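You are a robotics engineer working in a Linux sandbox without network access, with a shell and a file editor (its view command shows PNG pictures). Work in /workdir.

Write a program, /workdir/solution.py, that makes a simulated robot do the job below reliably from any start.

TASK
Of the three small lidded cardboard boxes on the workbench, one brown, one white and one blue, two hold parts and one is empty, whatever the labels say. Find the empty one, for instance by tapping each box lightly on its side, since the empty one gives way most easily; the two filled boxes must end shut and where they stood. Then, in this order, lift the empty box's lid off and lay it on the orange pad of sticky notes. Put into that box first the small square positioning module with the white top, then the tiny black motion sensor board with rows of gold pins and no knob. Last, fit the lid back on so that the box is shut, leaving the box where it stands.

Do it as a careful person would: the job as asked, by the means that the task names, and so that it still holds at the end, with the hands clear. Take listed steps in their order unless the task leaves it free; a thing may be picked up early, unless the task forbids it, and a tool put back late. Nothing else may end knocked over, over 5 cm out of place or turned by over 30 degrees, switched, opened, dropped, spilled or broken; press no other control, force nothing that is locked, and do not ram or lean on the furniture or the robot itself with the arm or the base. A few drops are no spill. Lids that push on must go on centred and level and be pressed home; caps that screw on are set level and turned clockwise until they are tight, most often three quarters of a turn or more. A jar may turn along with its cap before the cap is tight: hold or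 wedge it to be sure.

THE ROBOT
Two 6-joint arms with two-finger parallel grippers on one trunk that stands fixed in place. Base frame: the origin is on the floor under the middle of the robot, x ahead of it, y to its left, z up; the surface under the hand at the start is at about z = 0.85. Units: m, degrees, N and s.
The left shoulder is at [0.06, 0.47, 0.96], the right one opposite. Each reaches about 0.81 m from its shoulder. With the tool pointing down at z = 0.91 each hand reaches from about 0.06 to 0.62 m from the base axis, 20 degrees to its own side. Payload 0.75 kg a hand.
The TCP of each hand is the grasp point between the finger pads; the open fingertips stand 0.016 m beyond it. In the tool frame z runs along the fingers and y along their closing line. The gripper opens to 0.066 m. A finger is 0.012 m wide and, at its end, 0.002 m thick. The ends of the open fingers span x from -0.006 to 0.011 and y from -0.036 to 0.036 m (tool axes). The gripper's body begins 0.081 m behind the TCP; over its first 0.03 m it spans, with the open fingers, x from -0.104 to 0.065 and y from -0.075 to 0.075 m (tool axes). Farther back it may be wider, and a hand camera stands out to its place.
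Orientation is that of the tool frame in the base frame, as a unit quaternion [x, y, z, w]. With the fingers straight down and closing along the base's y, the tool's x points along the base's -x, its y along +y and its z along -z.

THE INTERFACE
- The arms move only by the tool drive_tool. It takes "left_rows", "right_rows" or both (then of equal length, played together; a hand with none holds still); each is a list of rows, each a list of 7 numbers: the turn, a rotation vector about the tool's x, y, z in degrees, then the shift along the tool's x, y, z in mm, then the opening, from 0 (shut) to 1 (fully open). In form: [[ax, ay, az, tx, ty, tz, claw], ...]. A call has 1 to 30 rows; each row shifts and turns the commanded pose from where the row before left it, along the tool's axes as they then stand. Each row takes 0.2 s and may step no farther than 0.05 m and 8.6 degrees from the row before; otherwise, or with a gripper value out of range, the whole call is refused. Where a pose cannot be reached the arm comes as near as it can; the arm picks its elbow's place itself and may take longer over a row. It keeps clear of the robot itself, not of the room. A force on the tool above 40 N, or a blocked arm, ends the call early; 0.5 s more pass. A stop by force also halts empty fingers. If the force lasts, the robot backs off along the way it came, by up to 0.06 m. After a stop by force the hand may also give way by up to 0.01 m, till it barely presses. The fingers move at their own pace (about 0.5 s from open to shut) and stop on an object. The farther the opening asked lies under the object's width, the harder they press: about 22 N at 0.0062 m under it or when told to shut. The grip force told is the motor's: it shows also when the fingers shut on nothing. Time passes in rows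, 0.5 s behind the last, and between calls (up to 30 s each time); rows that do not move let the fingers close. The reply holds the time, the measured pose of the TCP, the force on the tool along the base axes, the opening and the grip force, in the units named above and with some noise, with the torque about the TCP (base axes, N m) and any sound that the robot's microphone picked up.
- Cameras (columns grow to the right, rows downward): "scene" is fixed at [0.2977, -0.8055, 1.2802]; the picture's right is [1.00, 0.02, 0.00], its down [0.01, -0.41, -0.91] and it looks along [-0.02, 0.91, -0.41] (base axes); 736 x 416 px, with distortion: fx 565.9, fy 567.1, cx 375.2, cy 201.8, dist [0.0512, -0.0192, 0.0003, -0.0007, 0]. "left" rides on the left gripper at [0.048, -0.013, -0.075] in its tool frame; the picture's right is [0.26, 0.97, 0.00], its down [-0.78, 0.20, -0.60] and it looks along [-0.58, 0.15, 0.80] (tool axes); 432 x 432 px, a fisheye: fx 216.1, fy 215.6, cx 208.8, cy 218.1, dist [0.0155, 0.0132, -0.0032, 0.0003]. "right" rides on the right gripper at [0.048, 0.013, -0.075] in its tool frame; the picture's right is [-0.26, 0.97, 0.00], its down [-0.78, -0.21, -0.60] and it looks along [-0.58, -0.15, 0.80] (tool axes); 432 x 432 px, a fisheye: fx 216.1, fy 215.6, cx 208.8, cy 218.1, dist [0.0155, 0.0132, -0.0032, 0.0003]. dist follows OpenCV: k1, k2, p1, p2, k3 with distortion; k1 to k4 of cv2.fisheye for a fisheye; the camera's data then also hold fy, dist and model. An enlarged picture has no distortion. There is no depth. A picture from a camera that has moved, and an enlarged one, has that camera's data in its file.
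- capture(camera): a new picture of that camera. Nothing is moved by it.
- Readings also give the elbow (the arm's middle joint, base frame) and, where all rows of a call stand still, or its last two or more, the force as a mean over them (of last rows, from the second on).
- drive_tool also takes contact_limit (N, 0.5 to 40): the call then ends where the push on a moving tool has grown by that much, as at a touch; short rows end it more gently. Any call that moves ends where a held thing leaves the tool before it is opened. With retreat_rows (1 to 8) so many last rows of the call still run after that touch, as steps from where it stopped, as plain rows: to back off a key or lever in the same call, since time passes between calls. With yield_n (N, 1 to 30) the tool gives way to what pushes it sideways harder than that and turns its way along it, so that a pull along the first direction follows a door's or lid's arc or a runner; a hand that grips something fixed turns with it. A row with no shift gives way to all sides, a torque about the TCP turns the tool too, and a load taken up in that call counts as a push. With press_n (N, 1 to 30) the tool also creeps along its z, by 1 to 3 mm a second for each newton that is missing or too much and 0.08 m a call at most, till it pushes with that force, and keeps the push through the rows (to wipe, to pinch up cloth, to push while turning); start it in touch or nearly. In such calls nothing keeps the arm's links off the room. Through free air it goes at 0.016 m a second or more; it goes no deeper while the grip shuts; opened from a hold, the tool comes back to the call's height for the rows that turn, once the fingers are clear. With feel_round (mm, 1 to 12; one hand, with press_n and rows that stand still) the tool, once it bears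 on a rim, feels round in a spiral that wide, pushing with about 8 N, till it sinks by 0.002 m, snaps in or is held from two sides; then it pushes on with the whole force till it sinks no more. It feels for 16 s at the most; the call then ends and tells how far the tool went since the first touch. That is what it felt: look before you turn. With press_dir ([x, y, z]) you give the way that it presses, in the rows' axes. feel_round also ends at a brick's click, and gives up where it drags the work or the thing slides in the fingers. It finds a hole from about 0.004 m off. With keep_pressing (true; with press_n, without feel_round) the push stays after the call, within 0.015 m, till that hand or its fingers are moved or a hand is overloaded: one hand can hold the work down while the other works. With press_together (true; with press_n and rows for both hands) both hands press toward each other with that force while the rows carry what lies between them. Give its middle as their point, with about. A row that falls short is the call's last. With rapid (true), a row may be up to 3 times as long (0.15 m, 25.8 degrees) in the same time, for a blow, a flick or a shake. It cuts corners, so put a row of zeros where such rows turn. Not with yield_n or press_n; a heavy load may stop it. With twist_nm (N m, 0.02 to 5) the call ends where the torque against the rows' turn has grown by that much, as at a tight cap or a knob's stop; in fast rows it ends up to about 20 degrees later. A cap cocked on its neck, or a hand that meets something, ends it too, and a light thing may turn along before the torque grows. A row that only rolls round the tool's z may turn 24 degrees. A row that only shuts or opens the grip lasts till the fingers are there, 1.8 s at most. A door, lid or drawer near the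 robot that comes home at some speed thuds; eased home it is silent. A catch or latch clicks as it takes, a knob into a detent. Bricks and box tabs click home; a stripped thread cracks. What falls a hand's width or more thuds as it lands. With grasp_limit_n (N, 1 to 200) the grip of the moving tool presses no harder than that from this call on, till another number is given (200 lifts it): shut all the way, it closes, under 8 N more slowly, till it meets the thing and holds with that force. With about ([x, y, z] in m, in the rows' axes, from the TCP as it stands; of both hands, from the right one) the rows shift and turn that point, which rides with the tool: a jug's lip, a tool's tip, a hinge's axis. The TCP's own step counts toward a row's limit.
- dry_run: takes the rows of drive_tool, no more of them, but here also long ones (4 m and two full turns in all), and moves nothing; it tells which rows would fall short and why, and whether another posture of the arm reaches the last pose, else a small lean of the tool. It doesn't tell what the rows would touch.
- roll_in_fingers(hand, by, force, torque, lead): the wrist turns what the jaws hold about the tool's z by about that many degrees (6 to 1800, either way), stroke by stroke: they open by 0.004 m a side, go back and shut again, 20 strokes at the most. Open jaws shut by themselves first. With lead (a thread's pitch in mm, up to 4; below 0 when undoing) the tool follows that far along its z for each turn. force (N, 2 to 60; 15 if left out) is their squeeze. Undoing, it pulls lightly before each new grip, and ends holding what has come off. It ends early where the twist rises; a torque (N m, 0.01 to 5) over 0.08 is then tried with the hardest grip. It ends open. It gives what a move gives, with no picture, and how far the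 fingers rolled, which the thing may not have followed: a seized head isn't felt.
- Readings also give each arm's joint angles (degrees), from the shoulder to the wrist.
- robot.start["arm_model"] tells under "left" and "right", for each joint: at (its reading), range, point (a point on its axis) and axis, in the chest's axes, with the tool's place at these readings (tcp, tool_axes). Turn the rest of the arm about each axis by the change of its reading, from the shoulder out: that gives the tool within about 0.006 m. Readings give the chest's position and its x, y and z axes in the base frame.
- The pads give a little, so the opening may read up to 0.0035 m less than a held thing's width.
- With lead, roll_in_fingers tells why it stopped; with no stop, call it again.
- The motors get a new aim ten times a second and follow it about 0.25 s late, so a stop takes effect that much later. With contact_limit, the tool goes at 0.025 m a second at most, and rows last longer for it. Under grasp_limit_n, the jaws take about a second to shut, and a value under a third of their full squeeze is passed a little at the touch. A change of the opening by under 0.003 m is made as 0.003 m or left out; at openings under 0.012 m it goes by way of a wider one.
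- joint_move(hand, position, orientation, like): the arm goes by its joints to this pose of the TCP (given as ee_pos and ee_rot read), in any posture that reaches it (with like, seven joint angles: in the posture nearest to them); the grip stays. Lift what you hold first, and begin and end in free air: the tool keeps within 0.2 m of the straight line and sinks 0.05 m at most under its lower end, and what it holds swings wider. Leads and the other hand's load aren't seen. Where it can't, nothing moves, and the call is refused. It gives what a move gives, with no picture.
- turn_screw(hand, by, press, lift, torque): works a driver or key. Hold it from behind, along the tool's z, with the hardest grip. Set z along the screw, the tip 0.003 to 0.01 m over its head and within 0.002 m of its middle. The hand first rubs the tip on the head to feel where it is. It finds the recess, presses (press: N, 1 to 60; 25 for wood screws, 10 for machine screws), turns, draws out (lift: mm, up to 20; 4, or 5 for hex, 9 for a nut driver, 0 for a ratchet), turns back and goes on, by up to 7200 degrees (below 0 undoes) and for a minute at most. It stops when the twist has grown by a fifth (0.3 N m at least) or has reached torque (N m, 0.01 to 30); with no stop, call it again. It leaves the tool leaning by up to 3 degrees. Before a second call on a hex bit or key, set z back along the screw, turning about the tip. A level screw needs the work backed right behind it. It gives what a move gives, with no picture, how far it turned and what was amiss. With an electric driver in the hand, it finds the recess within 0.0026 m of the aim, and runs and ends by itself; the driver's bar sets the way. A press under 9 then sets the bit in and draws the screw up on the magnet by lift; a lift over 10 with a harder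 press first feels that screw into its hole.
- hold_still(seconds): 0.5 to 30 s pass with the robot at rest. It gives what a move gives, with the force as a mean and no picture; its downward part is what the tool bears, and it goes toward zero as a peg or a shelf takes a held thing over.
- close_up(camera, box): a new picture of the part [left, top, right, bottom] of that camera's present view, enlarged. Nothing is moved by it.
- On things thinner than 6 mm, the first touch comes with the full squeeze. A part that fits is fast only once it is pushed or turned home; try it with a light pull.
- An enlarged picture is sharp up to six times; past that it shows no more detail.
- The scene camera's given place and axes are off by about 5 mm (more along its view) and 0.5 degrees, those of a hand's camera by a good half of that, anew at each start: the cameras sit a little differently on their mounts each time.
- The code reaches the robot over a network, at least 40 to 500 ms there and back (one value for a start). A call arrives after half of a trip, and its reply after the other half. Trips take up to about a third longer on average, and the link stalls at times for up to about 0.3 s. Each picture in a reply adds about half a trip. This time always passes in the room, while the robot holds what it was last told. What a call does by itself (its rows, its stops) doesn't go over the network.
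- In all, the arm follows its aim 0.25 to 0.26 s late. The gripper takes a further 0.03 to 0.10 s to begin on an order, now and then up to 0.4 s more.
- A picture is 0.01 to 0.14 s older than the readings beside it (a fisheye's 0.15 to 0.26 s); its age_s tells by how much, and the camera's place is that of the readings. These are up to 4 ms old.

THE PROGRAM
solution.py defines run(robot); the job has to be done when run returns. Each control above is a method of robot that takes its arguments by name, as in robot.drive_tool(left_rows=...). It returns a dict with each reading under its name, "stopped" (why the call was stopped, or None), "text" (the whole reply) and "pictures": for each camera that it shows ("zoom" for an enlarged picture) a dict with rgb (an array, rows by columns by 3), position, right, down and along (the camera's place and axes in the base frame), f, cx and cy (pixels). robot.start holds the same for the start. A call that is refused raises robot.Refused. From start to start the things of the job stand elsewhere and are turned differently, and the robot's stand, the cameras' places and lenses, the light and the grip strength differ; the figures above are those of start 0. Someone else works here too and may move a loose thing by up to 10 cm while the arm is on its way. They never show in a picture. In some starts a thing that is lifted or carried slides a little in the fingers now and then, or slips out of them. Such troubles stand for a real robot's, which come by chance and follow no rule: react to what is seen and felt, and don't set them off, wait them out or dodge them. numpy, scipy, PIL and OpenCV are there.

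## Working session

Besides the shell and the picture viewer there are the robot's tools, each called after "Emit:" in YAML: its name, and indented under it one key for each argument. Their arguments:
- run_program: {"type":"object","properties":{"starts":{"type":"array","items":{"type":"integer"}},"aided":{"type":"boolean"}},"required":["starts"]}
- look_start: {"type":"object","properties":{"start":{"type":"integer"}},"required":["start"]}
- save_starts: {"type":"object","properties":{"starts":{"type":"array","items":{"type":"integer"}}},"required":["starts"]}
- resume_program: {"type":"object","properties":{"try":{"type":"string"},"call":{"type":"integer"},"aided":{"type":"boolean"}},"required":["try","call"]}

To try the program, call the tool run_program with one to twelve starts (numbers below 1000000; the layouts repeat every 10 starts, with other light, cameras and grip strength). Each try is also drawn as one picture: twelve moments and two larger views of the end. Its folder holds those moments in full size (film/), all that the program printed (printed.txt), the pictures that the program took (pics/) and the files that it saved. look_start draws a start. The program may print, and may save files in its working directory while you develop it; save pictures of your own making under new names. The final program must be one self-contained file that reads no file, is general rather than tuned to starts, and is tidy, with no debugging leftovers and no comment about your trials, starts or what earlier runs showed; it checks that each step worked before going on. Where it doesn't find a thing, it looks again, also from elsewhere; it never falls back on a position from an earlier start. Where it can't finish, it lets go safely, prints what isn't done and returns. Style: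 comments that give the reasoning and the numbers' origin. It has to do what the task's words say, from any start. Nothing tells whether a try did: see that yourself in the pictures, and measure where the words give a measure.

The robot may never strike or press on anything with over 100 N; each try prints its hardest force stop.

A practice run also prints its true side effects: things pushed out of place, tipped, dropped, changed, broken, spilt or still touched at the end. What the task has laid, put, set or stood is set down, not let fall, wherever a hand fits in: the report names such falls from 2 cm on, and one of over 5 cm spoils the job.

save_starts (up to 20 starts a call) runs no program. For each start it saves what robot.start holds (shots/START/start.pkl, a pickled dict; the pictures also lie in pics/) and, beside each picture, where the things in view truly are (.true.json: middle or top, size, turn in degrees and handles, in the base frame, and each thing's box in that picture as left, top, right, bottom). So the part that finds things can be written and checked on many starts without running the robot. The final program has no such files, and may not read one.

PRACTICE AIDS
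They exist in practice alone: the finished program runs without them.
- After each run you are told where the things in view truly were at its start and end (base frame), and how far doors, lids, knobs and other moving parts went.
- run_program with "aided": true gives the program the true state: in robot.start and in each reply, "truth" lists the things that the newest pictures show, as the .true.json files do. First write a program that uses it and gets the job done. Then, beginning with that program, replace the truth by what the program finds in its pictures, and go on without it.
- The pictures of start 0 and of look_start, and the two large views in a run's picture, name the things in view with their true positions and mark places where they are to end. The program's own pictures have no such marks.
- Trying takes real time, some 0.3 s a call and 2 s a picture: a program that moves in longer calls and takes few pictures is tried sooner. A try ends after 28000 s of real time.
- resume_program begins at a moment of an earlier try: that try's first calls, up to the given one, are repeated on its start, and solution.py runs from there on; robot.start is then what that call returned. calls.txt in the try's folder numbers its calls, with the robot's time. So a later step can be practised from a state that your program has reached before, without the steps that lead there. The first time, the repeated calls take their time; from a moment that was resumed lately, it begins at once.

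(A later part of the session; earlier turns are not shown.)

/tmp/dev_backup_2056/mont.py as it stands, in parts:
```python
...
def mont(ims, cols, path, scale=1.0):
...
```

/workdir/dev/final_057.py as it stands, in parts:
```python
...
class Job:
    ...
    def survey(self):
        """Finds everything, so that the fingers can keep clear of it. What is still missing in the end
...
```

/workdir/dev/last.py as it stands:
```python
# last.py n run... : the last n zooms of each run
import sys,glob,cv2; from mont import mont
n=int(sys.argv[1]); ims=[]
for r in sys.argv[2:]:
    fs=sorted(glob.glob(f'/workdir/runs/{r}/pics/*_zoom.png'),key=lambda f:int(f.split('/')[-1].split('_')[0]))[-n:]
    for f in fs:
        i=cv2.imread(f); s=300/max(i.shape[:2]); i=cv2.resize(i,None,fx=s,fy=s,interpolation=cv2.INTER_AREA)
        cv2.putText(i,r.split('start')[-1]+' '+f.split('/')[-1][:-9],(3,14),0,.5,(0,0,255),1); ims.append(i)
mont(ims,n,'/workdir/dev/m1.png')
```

View /workdir/dev/m1.png

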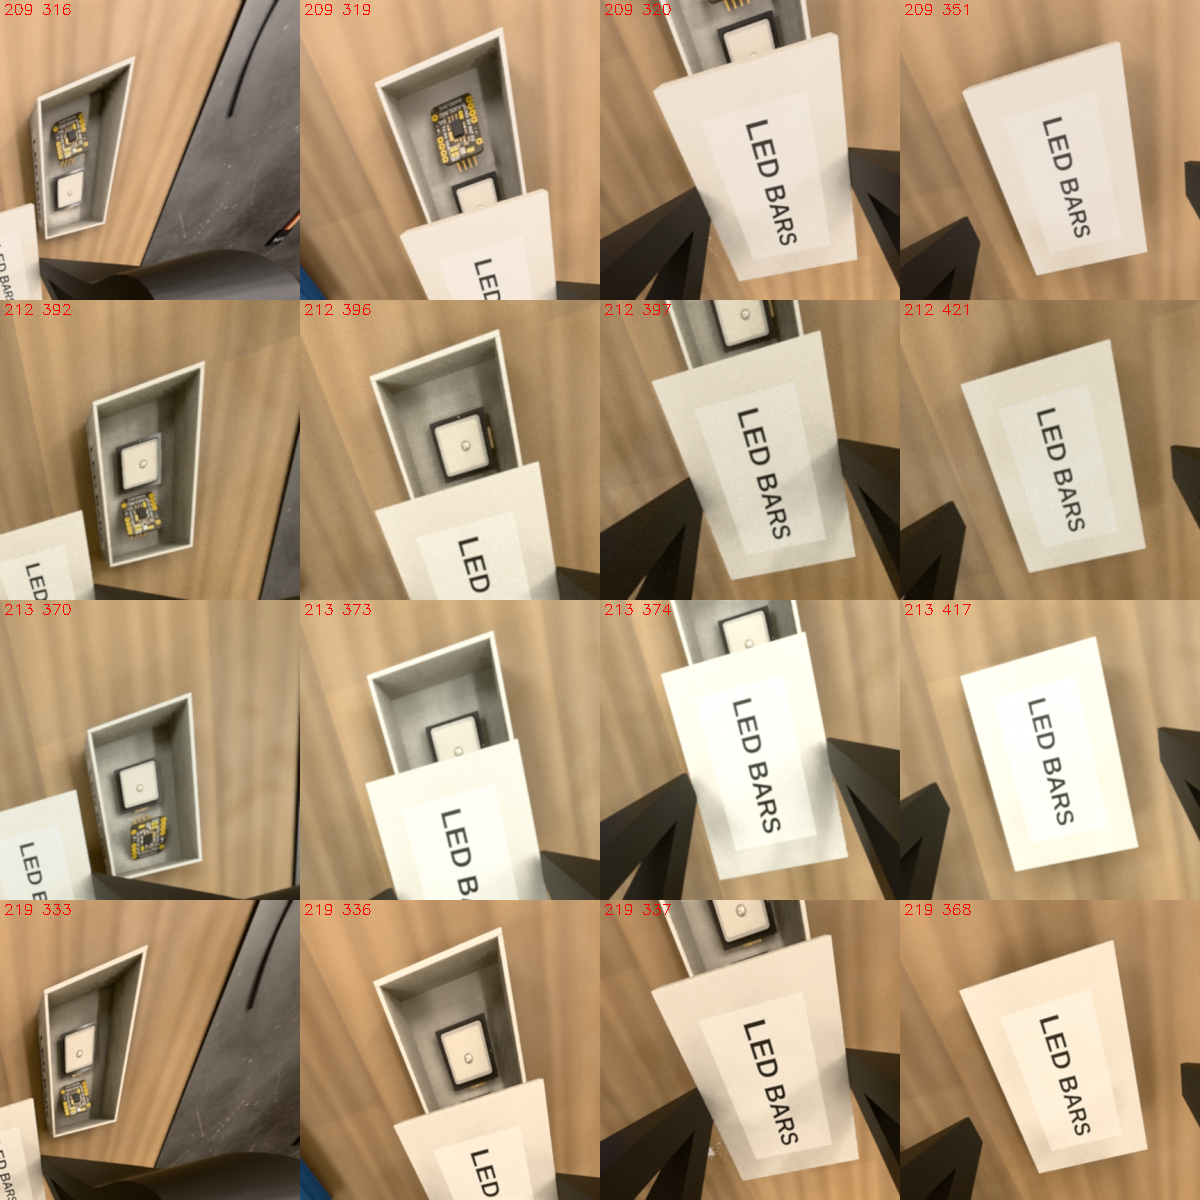

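View /workdir/runs/057_start211/film.png

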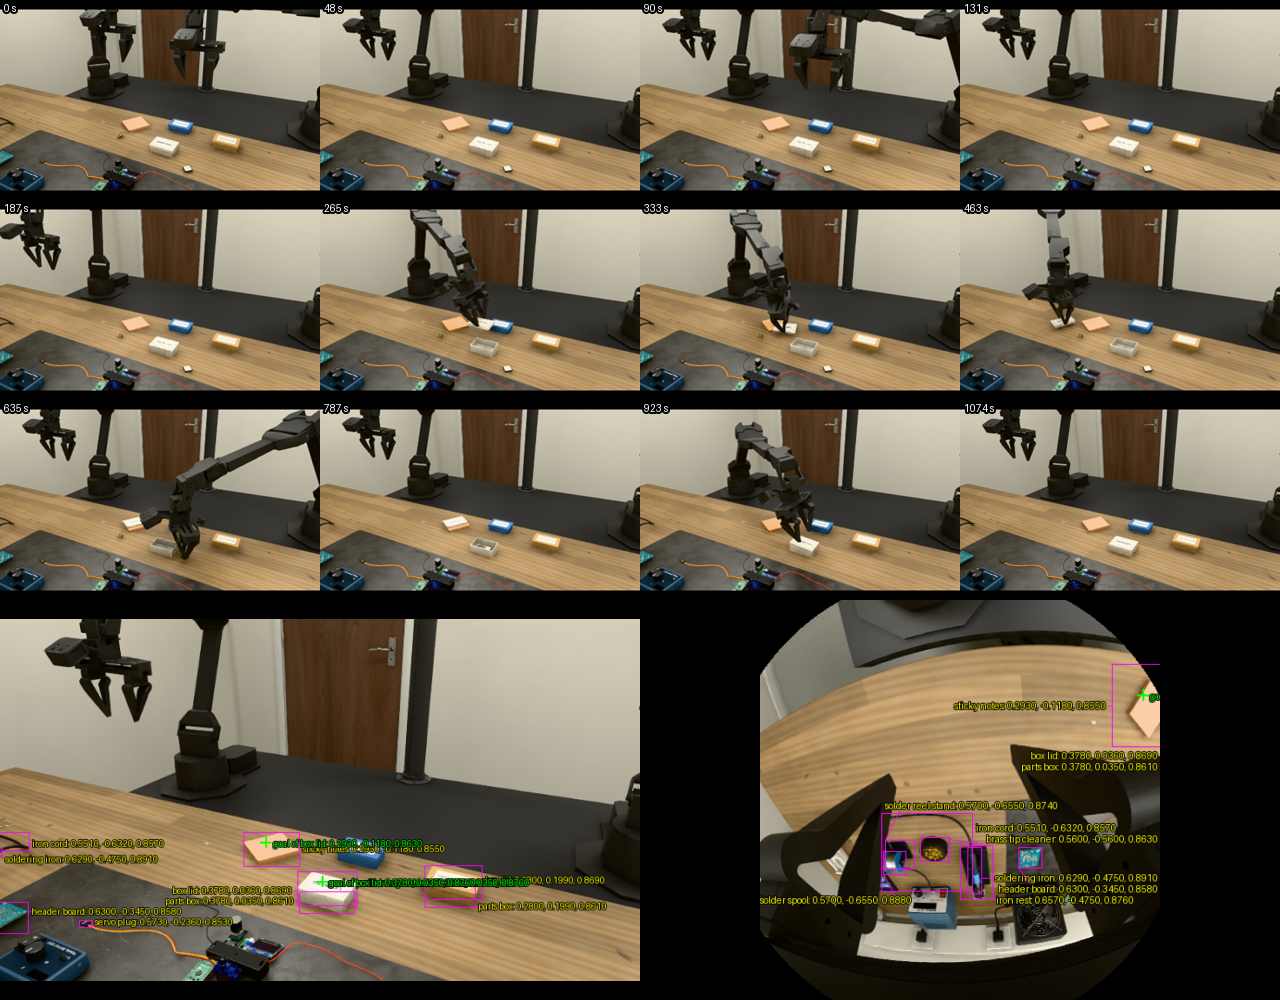

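Emit:
run_program:
  starts: [220,221,222,223,224,225,226,227,228,229,230,231]

```text
start 220: the program ran to its end; ended at 412 s after 292 calls; force stops 0; side effects: none; picture: runs/058_start220/film.png
truly, at the start (base frame, m): box lid middle [0.43, -0.017, 0.869], turned -90.0 degrees; sticky notes middle [0.384, -0.257, 0.855], turned 122.0 degrees; positioning module middle [0.415, 0.071, 0.853], turned 20.0 degrees; parts box middle [0.43, -0.017, 0.861], turned -90.0 degrees; motion sensor board middle [0.426, -0.13, 0.856], turned 70.0 degrees; box lid middle [0.33, 0.143, 0.869], turned -90.0 degrees; box lid middle [0.3, -0.017, 0.869], turned -90.0 degrees; parts box middle [0.33, 0.143, 0.861], turned -90.0 degrees; parts box middle [0.3, -0.017, 0.861], turned -90.0 degrees; encoder knob middle [0.559, 0.019, 0.875], turned to 0.0 degrees (shut 0.0, open 360.0); red lead middle [0.553, 0.145, 0.865]; display module middle [0.563, 0.066, 0.854], turned -88.0 degrees; protective film middle [0.563, 0.062, 0.86], turned -88.0 degrees; rotary encoder middle [0.563, 0.019, 0.859], turned -87.0 degrees; black lead middle [0.549, -0.033, 0.864]; charger board middle [0.566, 0.04, 0.854], turned -89.0 degrees
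truly, at the end (base frame, m): box lid middle [0.428, -0.017, 0.869], turned -90.0 degrees; sticky notes middle [0.384, -0.257, 0.855], turned 122.0 degrees; positioning module middle [0.43, -0.033, 0.855], turned 0.0 degrees; parts box middle [0.429, -0.017, 0.861], turned -90.0 degrees; motion sensor board middle [0.429, 0.001, 0.858], turned 91.0 degrees; box lid middle [0.33, 0.143, 0.869], turned -90.0 degrees; parts box middle [0.33, 0.143, 0.861], turned -90.0 degrees; probe lead middle [0.592, 0.524, 0.857]; solder wire middle [0.588, -0.602, 0.876]; brass tip cleaner middle [0.61, -0.51, 0.863], turned -90.0 degrees; iron cord middle [0.602, -0.582, 0.857]; solder spool middle [0.62, -0.605, 0.888], turned to -0.0 degrees (shut 0.0, open 360.0); soldering iron middle [0.679, -0.425, 0.891], turned 0.0 degrees; solder reel stand middle [0.62, -0.605, 0.874], turned -90.0 degrees; probe lead middle [0.66, 0.495, 0.86]; test probe middle [0.665, 0.365, 0.857], turned -90.0 degrees
truly, parts that move: encoder knob turns from 0 (shut) to 360 (open) degrees: 0 at the start, 0 to 0 on the way, 0 at the end; solder spool turns from 0 (shut) to 360 (open) degrees: -0 at the start, -0 to -0 on the way, -0 at the end; servo tester switch turns from -12 (shut) to 12 (open) degrees: -12 at the start, -12 to -12 on the way, -12 at the end; servo tester dial turns from -90 (shut) to 90 (open) degrees: 0 at the start, 0 to 0 on the way, 0 at the end
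The white box is empty.
Done: both parts are in the white box, and it is shut.

start 221: the program ran to its end; ended at 796 s after 481 calls; force stops 0; side effects: none; picture: runs/058_start221/film.png
truly, at the start (base frame, m): 
truly, at the end (base frame, m): box lid middle [0.38, 0.038, 0.869], turned -90.0 degrees; sticky notes middle [0.293, -0.118, 0.855], turned 144.0 degrees; positioning module middle [0.381, 0.047, 0.855], turned 180.0 degrees; parts box middle [0.38, 0.037, 0.861], turned -90.0 degrees; motion sensor board middle [0.383, 0.019, 0.858], turned 2.0 degrees; box lid middle [0.28, 0.199, 0.869], turned -90.0 degrees; parts box middle [0.28, 0.199, 0.861], turned -90.0 degrees; probe lead middle [0.542, 0.474, 0.857]; brass tip cleaner middle [0.56, -0.56, 0.863], turned -90.0 degrees; solder wire middle [0.538, -0.652, 0.876]; soldering iron middle [0.629, -0.475, 0.891], turned 0.0 degrees; iron cord middle [0.551, -0.632, 0.857]; probe lead middle [0.61, 0.445, 0.86]; solder spool middle [0.57, -0.655, 0.888], turned to -0.0 degrees (shut 0.0, open 360.0); solder reel stand middle [0.57, -0.655, 0.874], turned -90.0 degrees; test probe middle [0.615, 0.315, 0.857], turned -90.0 degrees
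truly, parts that move: solder spool turns from 0 (shut) to 360 (open) degrees: -0 at the start, -0 to -0 on the way, -0 at the end; encoder knob turns from 0 (shut) to 360 (open) degrees: 0 at the start, 0 to 0 on the way, 0 at the end; plus contact spring slides from 0 (shut) to 2 (open) mm: -0 at the start, -0 to -0 on the way, -0 at the end; servo tester switch turns from -12 (shut) to 12 (open) degrees: -12 at the start, -12 to -12 on the way, -12 at the end; servo tester dial turns from -90 (shut) to 90 (open) degrees: 0 at the start, 0 to 0 on the way, 0 at the end; meter dial turns from -60 (shut) to 60 (open) degrees: -60 at the start, -60 to -60 on the way, -60 at the end
The white box is empty.
Trouble: the left arm was stopped: stopped in row 4 (left hand): the held thing left the tool; the commanded pose is now the measured one.
Trouble: the left arm was stopped: stopped in row 8 (left hand): the held thing left the tool; the commanded pose is now the measured one.
Trouble: the left arm was stopped: stopped in row 5 (left hand): the held thing left the tool; the commanded pose is now the measured one.
Trouble: the right arm was stopped: stopped in row 14 (right hand): the held thing left the tool; the commanded pose is now the measured one.
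Done: both parts are in the white box, and it is shut.

start 222: the program ran to its end; ended at 647 s after 405 calls; force stops 0; side effects: none; picture: runs/058_start222/film.png
truly, at the start (base frame, m): 
truly, at the end (base frame, m): box lid middle [0.379, -0.038, 0.869], turned -90.0 degrees; sticky notes middle [0.312, -0.309, 0.855], turned 141.0 degrees; positioning module middle [0.381, -0.027, 0.855], turned 90.0 degrees; parts box middle [0.38, -0.037, 0.861], turned -90.0 degrees; motion sensor board middle [0.38, -0.052, 0.858], turned 179.0 degrees; probe lead middle [0.542, 0.524, 0.857]; brass tip cleaner middle [0.56, -0.51, 0.863], turned -90.0 degrees; solder wire middle [0.538, -0.602, 0.876]; iron cord middle [0.551, -0.582, 0.857]; solder spool middle [0.57, -0.605, 0.888], turned to -0.0 degrees (shut 0.0, open 360.0); box lid middle [0.28, 0.121, 0.869], turned -90.0 degrees; soldering iron middle [0.629, -0.425, 0.891], turned 0.0 degrees; parts box middle [0.28, 0.121, 0.861], turned -90.0 degrees; solder reel stand middle [0.57, -0.605, 0.874], turned -90.0 degrees; probe lead middle [0.61, 0.495, 0.86]; test probe middle [0.615, 0.365, 0.857], turned -90.0 degrees
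truly, parts that move: solder spool turns from 0 (shut) to 360 (open) degrees: -0 at the start, -0 to -0 on the way, -0 at the end; encoder knob turns from 0 (shut) to 360 (open) degrees: 0 at the start, 0 to 0 on the way, 0 at the end; servo tester switch turns from -12 (shut) to 12 (open) degrees: -12 at the start, -12 to -12 on the way, -12 at the end; servo tester dial turns from -90 (shut) to 90 (open) degrees: 0 at the start, 0 to 0 on the way, 0 at the end
Trouble: the right arm was stopped: stopped in row 11 (right hand): the held thing left the tool; the commanded pose is now the measured one.
Trouble: the fingers had no room at the white lid, so it was pushed clear.
The white box is empty.
Done: both parts are in the white box, and it is shut.

start 223: the program ran to its end; ended at 1033 s after 717 calls; force stops 0; side effects: parts box was pushed out of place; picture: runs/058_start223/film.png
truly, at the start (base frame, m): box lid middle [0.38, 0.044, 0.869], turned -90.0 degrees; sticky notes middle [0.256, -0.132, 0.855], turned -22.0 degrees; positioning module middle [0.328, 0.102, 0.853], turned 42.0 degrees; parts box middle [0.38, 0.044, 0.861], turned -90.0 degrees; motion sensor board middle [0.392, -0.116, 0.856], turned -65.0 degrees; box lid middle [0.28, 0.204, 0.869], turned -90.0 degrees; parts box middle [0.28, 0.204, 0.861], turned -90.0 degrees; box lid middle [0.25, 0.044, 0.869], turned -90.0 degrees; parts box middle [0.25, 0.044, 0.861], turned -90.0 degrees; black lead middle [0.499, -0.083, 0.864]; red lead middle [0.503, 0.095, 0.865]; encoder knob middle [0.509, -0.031, 0.875], turned to 0.0 degrees (shut 0.0, open 360.0); rotary encoder middle [0.513, -0.031, 0.859], turned -87.0 degrees; display module middle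 [0.513, 0.016, 0.854], turned -88.0 degrees; charger board middle [0.516, -0.01, 0.854], turned -89.0 degrees; servo lead middle [0.561, -0.118, 0.856]
truly, at the end (base frame, m): box lid middle [0.368, 0.098, 0.869], turned -91.0 degrees; sticky notes middle [0.256, -0.132, 0.855], turned -22.0 degrees; positioning module middle [0.371, 0.108, 0.855], turned -1.0 degrees; parts box middle [0.368, 0.097, 0.861], turned -91.0 degrees; motion sensor board middle [0.376, 0.081, 0.858], turned -3.0 degrees; box lid middle [0.28, 0.204, 0.869], turned -90.0 degrees; parts box middle [0.28, 0.204, 0.861], turned -90.0 degrees; probe lead middle [0.542, 0.474, 0.857]; brass tip cleaner middle [0.56, -0.56, 0.863], turned -90.0 degrees; soldering iron middle [0.629, -0.475, 0.891], turned 0.0 degrees; iron cord middle [0.551, -0.632, 0.857]; probe lead middle [0.61, 0.445, 0.86]; solder spool middle [0.57, -0.655, 0.888], turned to -0.0 degrees (shut 0.0, open 360.0); solder reel stand middle [0.57, -0.655, 0.874], turned -90.0 degrees; test probe middle [0.615, 0.315, 0.857], turned -90.0 degrees; header board middle [0.63, -0.345, 0.858], turned -90.0 degrees
truly, parts that move: encoder knob turns from 0 (shut) to 360 (open) degrees: 0 at the start, 0 to 0 on the way, 0 at the end; meter dial turns from -60 (shut) to 60 (open) degrees: -60 at the start, -60 to -60 on the way, -60 at the end; servo tester switch turns from -12 (shut) to 12 (open) degrees: -12 at the start, -12 to -12 on the way, -12 at the end; solder spool turns from 0 (shut) to 360 (open) degrees: -0 at the start, -0 to -0 on the way, -0 at the end
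The white box is empty.
Trouble: the white lid does not sit right on the white box.
Trouble: the white lid does not sit right on the white box.
Trouble: the white box is not where it was expected.
Trouble: the white lid does not sit right on the white box.
Trouble: the white lid does not sit right on the white box.
Trouble: the white lid does not sit right on the white box.
Done: both parts are in the white box, and it is shut.

start 224: the program ran to its end; ended at 442 s after 252 calls; force stops 0; side effects: none; picture: runs/058_start224/film.png
truly, at the start (base frame, m): box lid middle [0.38, 0.111, 0.869], turned -90.0 degrees; sticky notes middle [0.315, -0.007, 0.855], turned -66.0 degrees; positioning module middle [0.406, 0.225, 0.853], turned 170.0 degrees; parts box middle [0.38, 0.111, 0.861], turned -90.0 degrees; motion sensor board middle [0.399, -0.03, 0.856], turned -120.0 degrees; box lid middle [0.28, 0.271, 0.869], turned -90.0 degrees; parts box middle [0.28, 0.271, 0.861], turned -90.0 degrees; box lid middle [0.25, 0.111, 0.869], turned -90.0 degrees; parts box middle [0.25, 0.111, 0.861], turned -90.0 degrees; encoder knob middle [0.509, -0.081, 0.875], turned to 0.0 degrees (shut 0.0, open 360.0); black lead middle [0.499, -0.133, 0.864]; red lead middle [0.503, 0.045, 0.865]; rotary encoder middle [0.512, -0.081, 0.859], turned -87.0 degrees; display module middle [0.513, -0.034, 0.854], turned -88.0 degrees; charger board middle [0.516, -0.06, 0.854], turned -89.0 degrees; test probe middle [0.615, 0.265, 0.857], turned -90.0 degrees
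truly, at the end (base frame, m): box lid middle [0.378, 0.109, 0.869], turned -90.0 degrees; sticky notes middle [0.315, -0.007, 0.855], turned -66.0 degrees; positioning module middle [0.379, 0.099, 0.855], turned 179.0 degrees; parts box middle [0.379, 0.109, 0.861], turned -90.0 degrees; motion sensor board middle [0.378, 0.12, 0.858], turned -91.0 degrees; box lid middle [0.28, 0.271, 0.869], turned -90.0 degrees; parts box middle [0.28, 0.271, 0.861], turned -90.0 degrees; probe lead middle [0.542, 0.424, 0.857]; brass tip cleaner middle [0.56, -0.61, 0.863], turned -90.0 degrees; soldering iron middle [0.629, -0.525, 0.891], turned 0.0 degrees; probe lead middle [0.61, 0.395, 0.86]; box lid middle [0.25, 0.111, 0.869], turned -90.0 degrees; parts box middle [0.25, 0.111, 0.861], turned -90.0 degrees; solder wire middle [0.538, -0.702, 0.876]; header board middle [0.63, -0.395, 0.858], turned -90.0 degrees; iron cord middle [0.551, -0.682, 0.857]
truly, parts that move: encoder knob turns from 0 (shut) to 360 (open) degrees: 0 at the start, 0 to 0 on the way, 0 at the end; solder spool turns from 0 (shut) to 360 (open) degrees: -0 at the start, -0 to -0 on the way, -0 at the end
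The white box is empty.
Done: both parts are in the white box, and it is shut.

start 225: the program ran to its end; ended at 521 s after 355 calls; force stops 0; side effects: none; picture: runs/058_start225/film.png
truly, at the start (base frame, m): 
truly, at the end (base frame, m): box lid middle [0.38, -0.058, 0.869], turned -88.0 degrees; sticky notes middle [0.239, -0.156, 0.855], turned -21.0 degrees; positioning module middle [0.381, -0.07, 0.855], turned 92.0 degrees; parts box middle [0.38, -0.059, 0.861], turned -88.0 degrees; motion sensor board middle [0.377, -0.046, 0.858], turned -87.0 degrees; probe lead middle [0.542, 0.524, 0.857]; brass tip cleaner middle [0.56, -0.51, 0.863], turned -90.0 degrees; solder wire middle [0.538, -0.602, 0.876]; iron cord middle [0.552, -0.582, 0.857]; solder spool middle [0.57, -0.605, 0.888], turned to -0.0 degrees (shut 0.0, open 360.0); soldering iron middle [0.629, -0.425, 0.891], turned 0.0 degrees; solder reel stand middle [0.57, -0.605, 0.874], turned -90.0 degrees; probe lead middle [0.61, 0.495, 0.86]; box lid middle [0.28, 0.105, 0.869], turned -90.0 degrees; parts box middle [0.28, 0.105, 0.861], turned -90.0 degrees; red lead middle [0.503, 0.145, 0.865]
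truly, parts that move: encoder knob turns from 0 (shut) to 360 (open) degrees: 0 at the start, 0 to 0 on the way, 0 at the end; solder spool turns from 0 (shut) to 360 (open) degrees: -0 at the start, -0 to -0 on the way, -0 at the end; servo tester switch turns from -12 (shut) to 12 (open) degrees: -12 at the start, -12 to -12 on the way, -12 at the end; servo tester dial turns from -90 (shut) to 90 (open) degrees: 0 at the start, 0 to 0 on the way, 0 at the end
Trouble: the white lid is not where it was expected.
The white box is empty.
Trouble: the positioning module is not where it was expected.
Done: both parts are in the white box, and it is shut.

start 226: the program ran to its end; ended at 514 s after 268 calls; force stops 0; side effects: none; picture: runs/058_start226/film.png
truly, at the start (base frame, m): box lid middle [0.38, 0.191, 0.869], turned -90.0 degrees; sticky notes middle [0.305, 0.008, 0.855], turned -172.0 degrees; positioning module middle [0.421, 0.283, 0.853], turned -79.0 degrees; parts box middle [0.38, 0.191, 0.861], turned -90.0 degrees; motion sensor board middle [0.407, 0.111, 0.856], turned 137.0 degrees; box lid middle [0.28, 0.351, 0.869], turned -90.0 degrees; parts box middle [0.28, 0.351, 0.861], turned -90.0 degrees; box lid middle [0.25, 0.191, 0.869], turned -90.0 degrees; encoder knob middle [0.509, -0.031, 0.875], turned to 0.0 degrees (shut 0.0, open 360.0); black lead middle [0.499, -0.083, 0.864]; parts box middle [0.25, 0.191, 0.861], turned -90.0 degrees; rotary encoder middle [0.513, -0.031, 0.859], turned -87.0 degrees; protective film middle [0.513, 0.012, 0.86], turned -88.0 degrees; display module middle [0.513, 0.016, 0.854], turned -88.0 degrees; charger board middle [0.516, -0.01, 0.854], turned -89.0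 degrees; red lead middle [0.503, 0.095, 0.865]
truly, at the end (base frame, m): box lid middle [0.379, 0.191, 0.869], turned 90.0 degrees; sticky notes middle [0.305, 0.008, 0.855], turned -172.0 degrees; positioning module middle [0.379, 0.18, 0.855], turned -90.0 degrees; parts box middle [0.38, 0.19, 0.861], turned -90.0 degrees; motion sensor board middle [0.381, 0.204, 0.858], turned 89.0 degrees; box lid middle [0.28, 0.351, 0.869], turned -90.0 degrees; parts box middle [0.28, 0.351, 0.861], turned -90.0 degrees; box lid middle [0.25, 0.191, 0.869], turned -90.0 degrees; parts box middle [0.25, 0.191, 0.861], turned -90.0 degrees; probe lead middle [0.542, 0.474, 0.857]; brass tip cleaner middle [0.56, -0.56, 0.863], turned -90.0 degrees; soldering iron middle [0.629, -0.475, 0.891], turned 0.0 degrees; probe lead middle [0.61, 0.445, 0.86]; iron cord middle [0.552, -0.632, 0.857]; solder spool middle [0.57, -0.655, 0.888], turned to -0.0 degrees (shut 0.0, open 360.0); solder reel stand middle [0.57, -0.655, 0.874], turned -90.0 degrees
truly, parts that move: encoder knob turns from 0 (shut) to 360 (open) degrees: 0 at the start, 0 to 0 on the way, 0 at the end; meter dial turns from -60 (shut) to 60 (open) degrees: -60 at the start, -60 to -60 on the way, -60 at the end; solder spool turns from 0 (shut) to 360 (open) degrees: -0 at the start, -0 to -0 on the way, -0 at the end
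The white box is empty.
Done: both parts are in the white box, and it is shut.

start 227: the program ran to its end; ended at 601 s after 383 calls; force stops 0; side effects: none; picture: runs/058_start227/film.png
truly, at the start (base frame, m): 
truly, at the end (base frame, m): box lid middle [0.38, 0.239, 0.869], turned -89.0 degrees; sticky notes middle [0.238, -0.037, 0.855], turned -9.0 degrees; positioning module middle [0.379, 0.249, 0.855], turned 92.0 degrees; parts box middle [0.38, 0.238, 0.861], turned -89.0 degrees; motion sensor board middle [0.384, 0.225, 0.858], turned -88.0 degrees; box lid middle [0.28, 0.397, 0.869], turned -90.0 degrees; parts box middle [0.28, 0.397, 0.861], turned -90.0 degrees; box lid middle [0.25, 0.237, 0.869], turned -90.0 degrees; parts box middle [0.25, 0.237, 0.861], turned -90.0 degrees; probe lead middle [0.542, 0.524, 0.857]; brass tip cleaner middle [0.56, -0.51, 0.863], turned -90.0 degrees; solder wire middle [0.538, -0.602, 0.876]; iron cord middle [0.551, -0.582, 0.857]; solder spool middle [0.57, -0.605, 0.888], turned to -0.0 degrees (shut 0.0, open 360.0); soldering iron middle [0.629, -0.425, 0.891], turned 0.0 degrees; solder reel stand middle [0.57, -0.605, 0.874], turned -90.0 degrees
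truly, parts that move: solder spool turns from 0 (shut) to 360 (open) degrees: -0 at the start, -0 to -0 on the way, -0 at the end; servo tester switch turns from -12 (shut) to 12 (open) degrees: -12 at the start, -12 to -12 on the way, -12 at the end; servo tester dial turns from -90 (shut) to 90 (open) degrees: 0 at the start, 0 to 0 on the way, 0 at the end; encoder knob turns from 0 (shut) to 360 (open) degrees: 0 at the start, 0 to 0 on the way, 0 at the end
The white box is empty.
Trouble: the left arm was stopped: stopped in row 10 (left hand): the held thing left the tool; the commanded pose is now the measured one.
Trouble: the white lid does not sit right on the white box.
Done: both parts are in the white box, and it is shut.

start 228: the program ran to its end; ended at 515 s after 353 calls; force stops 0; side effects: none; picture: runs/058_start228/film.png
truly, at the start (base frame, m): box lid middle [0.38, 0.195, 0.869], turned -90.0 degrees; sticky notes middle [0.293, 0.091, 0.855], turned -40.0 degrees; positioning module middle [0.418, 0.274, 0.853], turned 63.0 degrees; parts box middle [0.38, 0.195, 0.861], turned -90.0 degrees; motion sensor board middle [0.433, 0.158, 0.856], turned -56.0 degrees; box lid middle [0.28, 0.355, 0.869], turned -90.0 degrees; brass tip cleaner middle [0.56, -0.56, 0.863], turned -90.0 degrees; parts box middle [0.28, 0.355, 0.861], turned -90.0 degrees; soldering iron middle [0.629, -0.475, 0.891], turned 0.0 degrees; solder wire middle [0.538, -0.652, 0.876]; iron cord middle [0.552, -0.632, 0.857]; solder spool middle [0.57, -0.655, 0.888], turned to -0.0 degrees (shut 0.0, open 360.0); solder reel stand middle [0.57, -0.655, 0.874], turned -90.0 degrees; header board middle [0.63, -0.345, 0.858], turned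 -90.0 degrees; iron rest middle [0.657, -0.475, 0.876], turned -90.0 degrees; box lid middle [0.25, 0.195, 0.869], turned -90.0 degrees
truly, at the end (base frame, m): box lid middle [0.38, 0.196, 0.869], turned -90.0 degrees; sticky notes middle [0.293, 0.091, 0.855], turned -40.0 degrees; positioning module middle [0.38, 0.205, 0.855], turned 92.0 degrees; parts box middle [0.381, 0.195, 0.861], turned -90.0 degrees; motion sensor board middle [0.381, 0.183, 0.858], turned 1.0 degrees; box lid middle [0.28, 0.355, 0.869], turned -90.0 degrees; parts box middle [0.28, 0.355, 0.861], turned -90.0 degrees; box lid middle [0.25, 0.195, 0.869], turned -90.0 degrees; parts box middle [0.25, 0.195, 0.861], turned -90.0 degrees; probe lead middle [0.542, 0.474, 0.857]; brass tip cleaner middle [0.56, -0.56, 0.863], turned -90.0 degrees; solder wire middle [0.538, -0.652, 0.876]; soldering iron middle [0.629, -0.475, 0.891], turned 0.0 degrees; iron cord middle [0.552, -0.632, 0.857]; probe lead middle [0.61, 0.445, 0.86]; solder spool middle [0.57, -0.655, 0.888], turned to -0.0 degrees (shut 0.0, open 360.0)
truly, parts that move: solder spool turns from 0 (shut) to 360 (open) degrees: -0 at the start, -0 to -0 on the way, -0 at the end; encoder knob turns from 0 (shut) to 360 (open) degrees: 0 at the start, 0 to 0 on the way, 0 at the end; servo tester switch turns from -12 (shut) to 12 (open) degrees: -12 at the start, -12 to -12 on the way, -12 at the end; servo tester dial turns from -90 (shut) to 90 (open) degrees: 0 at the start, 0 to 0 on the way, 0 at the end
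The white box is empty.
Trouble: the motion sensor board is not where it was expected.
Trouble: the white lid does not sit right on the white box.
Done: both parts are in the white box, and it is shut.

start 229: the program ran to its end; ended at 422 s after 288 calls; force stops 0; side effects: none; picture: runs/058_start229/film.png
truly, at the start (base frame, m): box lid middle [0.38, -0.19, 0.869], turned -90.0 degrees; sticky notes middle [0.239, -0.439, 0.855], turned -57.0 degrees; positioning module middle [0.434, -0.073, 0.853], turned 37.0 degrees; parts box middle [0.38, -0.19, 0.861], turned -90.0 degrees; motion sensor board middle [0.351, -0.277, 0.856], turned 148.0 degrees; probe lead middle [0.542, 0.424, 0.857]; box lid middle [0.25, -0.19, 0.869], turned -90.0 degrees; parts box middle [0.25, -0.19, 0.861], turned -90.0 degrees; probe lead middle [0.61, 0.395, 0.86]; meter dial middle [0.69, 0.45, 0.89], turned to -60.0 degrees (shut -60.0, open 60.0); hot plate switch middle [0.641, 0.647, 0.877], turned to -12.0 degrees (shut -12.0, open 12.0); test probe middle [0.615, 0.265, 0.857], turned -90.0 degrees; multimeter middle [0.696, 0.45, 0.873], turned -90.0 degrees; test probe middle [0.665, 0.265, 0.857], turned -90.0 degrees; servo plug middle [0.573, -0.286, 0.853], turned 0.0 degrees; reflow hot plate middle [0.718, 0.605, 0.883], turned -90.0 degrees
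truly, at the end (base frame, m): box lid middle [0.38, -0.188, 0.869], turned -90.0 degrees; sticky notes middle [0.242, -0.438, 0.855], turned -56.0 degrees; parts box middle [0.38, -0.188, 0.861], turned -90.0 degrees; box lid middle [0.25, -0.19, 0.869], turned -90.0 degrees; probe lead middle [0.542, 0.424, 0.857]; parts box middle [0.25, -0.19, 0.861], turned -90.0 degrees; brass tip cleaner middle [0.56, -0.61, 0.863], turned -90.0 degrees; soldering iron middle [0.629, -0.525, 0.891], turned 0.0 degrees; probe lead middle [0.61, 0.395, 0.86]; servo plug middle [0.573, -0.286, 0.853], turned 0.0 degrees; header board middle [0.63, -0.395, 0.858], turned -90.0 degrees; iron cord middle [0.552, -0.682, 0.857]; solder spool middle [0.57, -0.705, 0.888], turned to -0.0 degrees (shut 0.0, open 360.0); test probe middle [0.615, 0.265, 0.857], turned -90.0 degrees; solder reel stand middle [0.57, -0.705, 0.874], turned -90.0 degrees; iron rest middle [0.657, -0.525, 0.876], turned -90.0 degrees
truly, parts that move: meter dial turns from -60 (shut) to 60 (open) degrees: -60 at the start, -60 to -60 on the way, -60 at the end; hot plate switch turns from -12 (shut) to 12 (open) degrees: -12 at the start, -12 to -12 on the way, -12 at the end; encoder knob turns from 0 (shut) to 360 (open) degrees: 0 at the start, 0 to 0 on the way, 0 at the end; servo tester switch turns from -12 (shut) to 12 (open) degrees: -12 at the start, -12 to -12 on the way, -12 at the end; servo tester dial turns from -90 (shut) to 90 (open) degrees: 0 at the start, 0 to 0 on the way, 0 at the end; solder spool turns from 0 (shut) to 360 (open) degrees: -0 at the start, -0 to -0 on the way, -0 at the end
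The white box is empty.
Done: both parts are in the white box, and it is shut.

start 230: the program ran to its end; ended at 710 s after 490 calls; force stops 0; side effects: none; picture: runs/058_start230/film.png
truly, at the start (base frame, m): box lid middle [0.43, -0.017, 0.869], turned -90.0 degrees; sticky notes middle [0.384, -0.257, 0.855], turned 122.0 degrees; positioning module middle [0.415, 0.071, 0.853], turned 20.0 degrees; parts box middle [0.43, -0.017, 0.861], turned -90.0 degrees; motion sensor board middle [0.426, -0.13, 0.856], turned 70.0 degrees; box lid middle [0.3, -0.017, 0.869], turned -90.0 degrees; box lid middle [0.33, 0.143, 0.869], turned -90.0 degrees; parts box middle [0.3, -0.017, 0.861], turned -90.0 degrees; parts box middle [0.33, 0.143, 0.861], turned -90.0 degrees; encoder knob middle [0.559, 0.019, 0.875], turned to 0.0 degrees (shut 0.0, open 360.0); black lead middle [0.549, -0.033, 0.864]; red lead middle [0.553, 0.145, 0.865]; display module middle [0.563, 0.066, 0.854], turned -88.0 degrees; rotary encoder middle [0.563, 0.019, 0.859], turned -87.0 degrees; charger board middle [0.566, 0.04, 0.854], turned -89.0 degrees; servo plug middle [0.623, -0.186, 0.853], turned 0.0 degrees
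truly, at the end (base frame, m): box lid middle [0.429, -0.017, 0.869], turned -89.0 degrees; sticky notes middle [0.384, -0.257, 0.855], turned 122.0 degrees; positioning module middle [0.424, -0.031, 0.855], turned 92.0 degrees; parts box middle [0.429, -0.016, 0.861], turned -89.0 degrees; motion sensor board middle [0.431, -0.001, 0.858], turned 94.0 degrees; box lid middle [0.33, 0.143, 0.869], turned -90.0 degrees; parts box middle [0.33, 0.143, 0.861], turned -90.0 degrees; probe lead middle [0.592, 0.524, 0.857]; solder wire middle [0.588, -0.602, 0.876]; brass tip cleaner middle [0.61, -0.51, 0.863], turned -90.0 degrees; iron cord middle [0.601, -0.582, 0.857]; solder spool middle [0.62, -0.605, 0.888], turned to -0.0 degrees (shut 0.0, open 360.0); soldering iron middle [0.679, -0.425, 0.891], turned 0.0 degrees; solder reel stand middle [0.62, -0.605, 0.874], turned -90.0 degrees; probe lead middle [0.66, 0.495, 0.86]
truly, parts that move: encoder knob turns from 0 (shut) to 360 (open) degrees: 0 at the start, 0 to 0 on the way, 0 at the end; servo tester switch turns from -12 (shut) to 12 (open) degrees: -12 at the start, -12 to -12 on the way, -12 at the end; solder spool turns from 0 (shut) to 360 (open) degrees: -0 at the start, -0 to -0 on the way, -0 at the end; servo tester dial turns from -90 (shut) to 90 (open) degrees: 0 at the start, 0 to 0 on the way, 0 at the end
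The white box is empty.
Trouble: the positioning module is not where it was expected.
Trouble: the white lid does not sit right on the white box.
Trouble: the white lid does not sit right on the white box.
Trouble: the white lid does not sit right on the white box.
Done: both parts are in the white box, and it is shut.

start 231: the program ran to its end; ended at 603 s after 381 calls; force stops 0; side effects: none; picture: runs/058_start231/film.png
truly, at the start (base frame, m): box lid middle [0.38, 0.039, 0.869], turned -90.0 degrees; sticky notes middle [0.293, -0.118, 0.855], turned 144.0 degrees; positioning module middle [0.432, 0.132, 0.853], turned -139.0 degrees; parts box middle [0.38, 0.039, 0.861], turned -90.0 degrees; motion sensor board middle [0.378, -0.123, 0.856], turned 39.0 degrees; box lid middle [0.28, 0.199, 0.869], turned -90.0 degrees; parts box middle [0.28, 0.199, 0.861], turned -90.0 degrees; box lid middle [0.25, 0.039, 0.869], turned -90.0 degrees; parts box middle [0.25, 0.039, 0.861], turned -90.0 degrees; black lead middle [0.499, -0.083, 0.864]; red lead middle [0.503, 0.095, 0.865]; encoder knob middle [0.509, -0.031, 0.875], turned to 0.0 degrees (shut 0.0, open 360.0); rotary encoder middle [0.513, -0.031, 0.859], turned -87.0 degrees; display module middle [0.513, 0.016, 0.854], turned -88.0 degrees; servo lead middle [0.561, -0.118, 0.856]; charger board middle [0.516, -0.01, 0.854], turned -89.0 degrees
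truly, at the end (base frame, m): box lid middle [0.38, 0.04, 0.869], turned -90.0 degrees; sticky notes middle [0.293, -0.118, 0.855], turned 144.0 degrees; positioning module middle [0.38, 0.03, 0.855], turned -180.0 degrees; parts box middle [0.38, 0.04, 0.861], turned -90.0 degrees; motion sensor board middle [0.382, 0.058, 0.858], turned 90.0 degrees; box lid middle [0.28, 0.199, 0.869], turned -90.0 degrees; parts box middle [0.28, 0.199, 0.861], turned -90.0 degrees; probe lead middle [0.542, 0.474, 0.857]; brass tip cleaner middle [0.56, -0.56, 0.863], turned -90.0 degrees; soldering iron middle [0.629, -0.475, 0.891], turned 0.0 degrees; iron cord middle [0.551, -0.632, 0.857]; solder spool middle [0.57, -0.655, 0.888], turned to -0.0 degrees (shut 0.0, open 360.0); solder reel stand middle [0.57, -0.655, 0.874], turned -90.0 degrees; test probe middle [0.615, 0.315, 0.857], turned -90.0 degrees; header board middle [0.63, -0.345, 0.858], turned -90.0 degrees; iron rest middle [0.657, -0.475, 0.876], turned -90.0 degrees
truly, parts that move: encoder knob turns from 0 (shut) to 360 (open) degrees: 0 at the start, 0 to 0 on the way, 0 at the end; solder spool turns from 0 (shut) to 360 (open) degrees: -0 at the start, -0 to -0 on the way, -0 at the end; plus contact spring slides from 0 (shut) to 2 (open) mm: -0 at the start, -0 to -0 on the way, -0 at the end; servo tester switch turns from -12 (shut) to 12 (open) degrees: -12 at the start, -12 to -12 on the way, -12 at the end; servo tester dial turns from -90 (shut) to 90 (open) degrees: 0 at the start, 0 to 0 on the way, 0 at the end; meter dial turns from -60 (shut) to 60 (open) degrees: -60 at the start, -60 to -60 on the way, -60 at the end
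Trouble: the right arm was stopped: stopped in row 9 (right hand): the held thing left the tool; the commanded pose is now the measured one.
Trouble: the fingers had no room at the white lid, so it was pushed clear.
The white box is empty.
Done: both parts are in the white box, and it is shut.
```

```bash
cd /workdir/dev
cat > last2.py <<'EOF'
# last2.py run from cols size : all zooms from a picture number on
import sys,glob,cv2; from mont import mont
r,a,c,S=sys.argv[1],int(sys.argv[2]),int(sys.argv[3]),int(sys.argv[4]); ims=[]
num=lambda f:int(f.split('/')[-1].split('_')[0])
for f in sorted(glob.glob(f'/workdir/runs/{r}/pics/*_zoom.png'),key=num):
    if num(f)<a: continue
    i=cv2.imread(f); s=S/max(i.shape[:2]); i=cv2.resize(i,None,fx=s,fy=s,interpolation=cv2.INTER_AREA)
    cv2.putText(i,str(num(f)),(3,14),0,.5,(0,0,255),1); ims.append(i)
print(len(ims)); mont(ims,c,'/workdir/dev/m1.png')
EOF
python3 last2.py 058_start223 270 9 165; cat e_fit2.py
```

```text
59

def tr(self, box, name, corner):
    arm = self.arm
    r = arm.robot.capture(camera="scene")
    T = r["truth"]; T = T["things"] if isinstance(T, dict) else T
    near = lambda n: min((t for t in T if t["name"] == n), key=lambda t: apart(t["centre"], box.pose.p), default=None)
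    l, b = near("box lid"), near("parts box")
    if not l or not b: return log("TR", name, "unseen", l and l["foot_top_z"])
    d = box.pose.R.T @ (np.array(l["centre"]) - b["centre"]) * 1000
    log("TR", name, "think", round((box.pose.p[2] - (arm.pose @ self.grip)(block(LID))[:, 2].min()) * 1000, 1), "lid-box", (d * corner)[:2].round(), "low", round((0.8715 - l["foot_top_z"][0]) * 1000, 1), "top", l["foot_top_z"][1], "tilt", l["tilt"], "yaw", l["yaw"], b["yaw"], "box", b["centre"][:2], b["tilt"])
def fit_lid(self, box):
    arm = self.arm
    self.look_again(box, (self.aim(box) @ Pose([-0.04, 0, 0])).level_with(arm.pose.p[2]), 10 * MM)
    self.regard()
    rim = box.pose = box.pose.spun_toward(self.aim(box) @ self.grip)
    corner = np.r_[np.sign(rim.inverse()(arm.shoulder)[:2]), 0]
    axis = unit(np.cross(UP, corner * BOX[[1, 0, 2]]))
    e = np.array([0, 0, 1.4])
    def at(x, y, depth, tilt, err=1):
        pivot = Pose(corner * (BOX / 2 + (np.array([x, y, 0]) + err * e) * MM) - UP * (depth + err * e[2]) * MM, turn(axis * tilt * DEG))
        return rim @ pivot @ Pose(UP * LID[2] - corner * BOX / 2) @ self.grip.inverse()
    arm.move(at(7, 7, -15, 11), step=15 * MM)
    arm.settle(at(7, 7, -5, 11), 2 * MM)
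    arm.settle(at(7, 7, 3.5, 11), 1.5 * MM); tr(self, box, "down ", corner)
    arm.move(at(4, -3, 3.5, 11), step=3 * MM, touching=True); tr(self, box, "y    ", corner)
    arm.move(at(-4, -3, 3.5, 11), step=3 * MM, touching=True); tr(self, box, "x    ", corner)
    for ks in np.arange(1, 7).reshape(2, 3) / 6:
        arm.move(*[at(-4 - 3 * k, -3 - 4 * k, 3.5 + 1.5 * k ** 3, 11 * (1 - k)) for k in ks], touching=True); tr(self, box, "level", corner)
    arm.move(at(0, 0, 5.5, 0, 0), step=4 * MM, touching=True)
    arm.move(at(0, 0, 9, 0, 0), step=4 * MM, touching=True)
    self.release(14 * MM)
    try:
        self.check_lid(box.lid, box)
        log("RESULT ok", box.name)
    except Trouble:
        log("RESULT BAD", box.name, (rim.inverse() @ box.lid.pose).R[:2, 2] * corner[:2] / DEG)
Job.fit_lid = fit_lid

def run(robot):
    job = Job(robot)
    for arm in job.arms: arm.go_home()
    job.attempt(job.prepare)
    job.attempt(job.find, *[b.lid for b in job.boxes])
    for k in range(3):
        for box in job.boxes[:2]:
            job.attempt(job.shut, box)
    job.recover()
```

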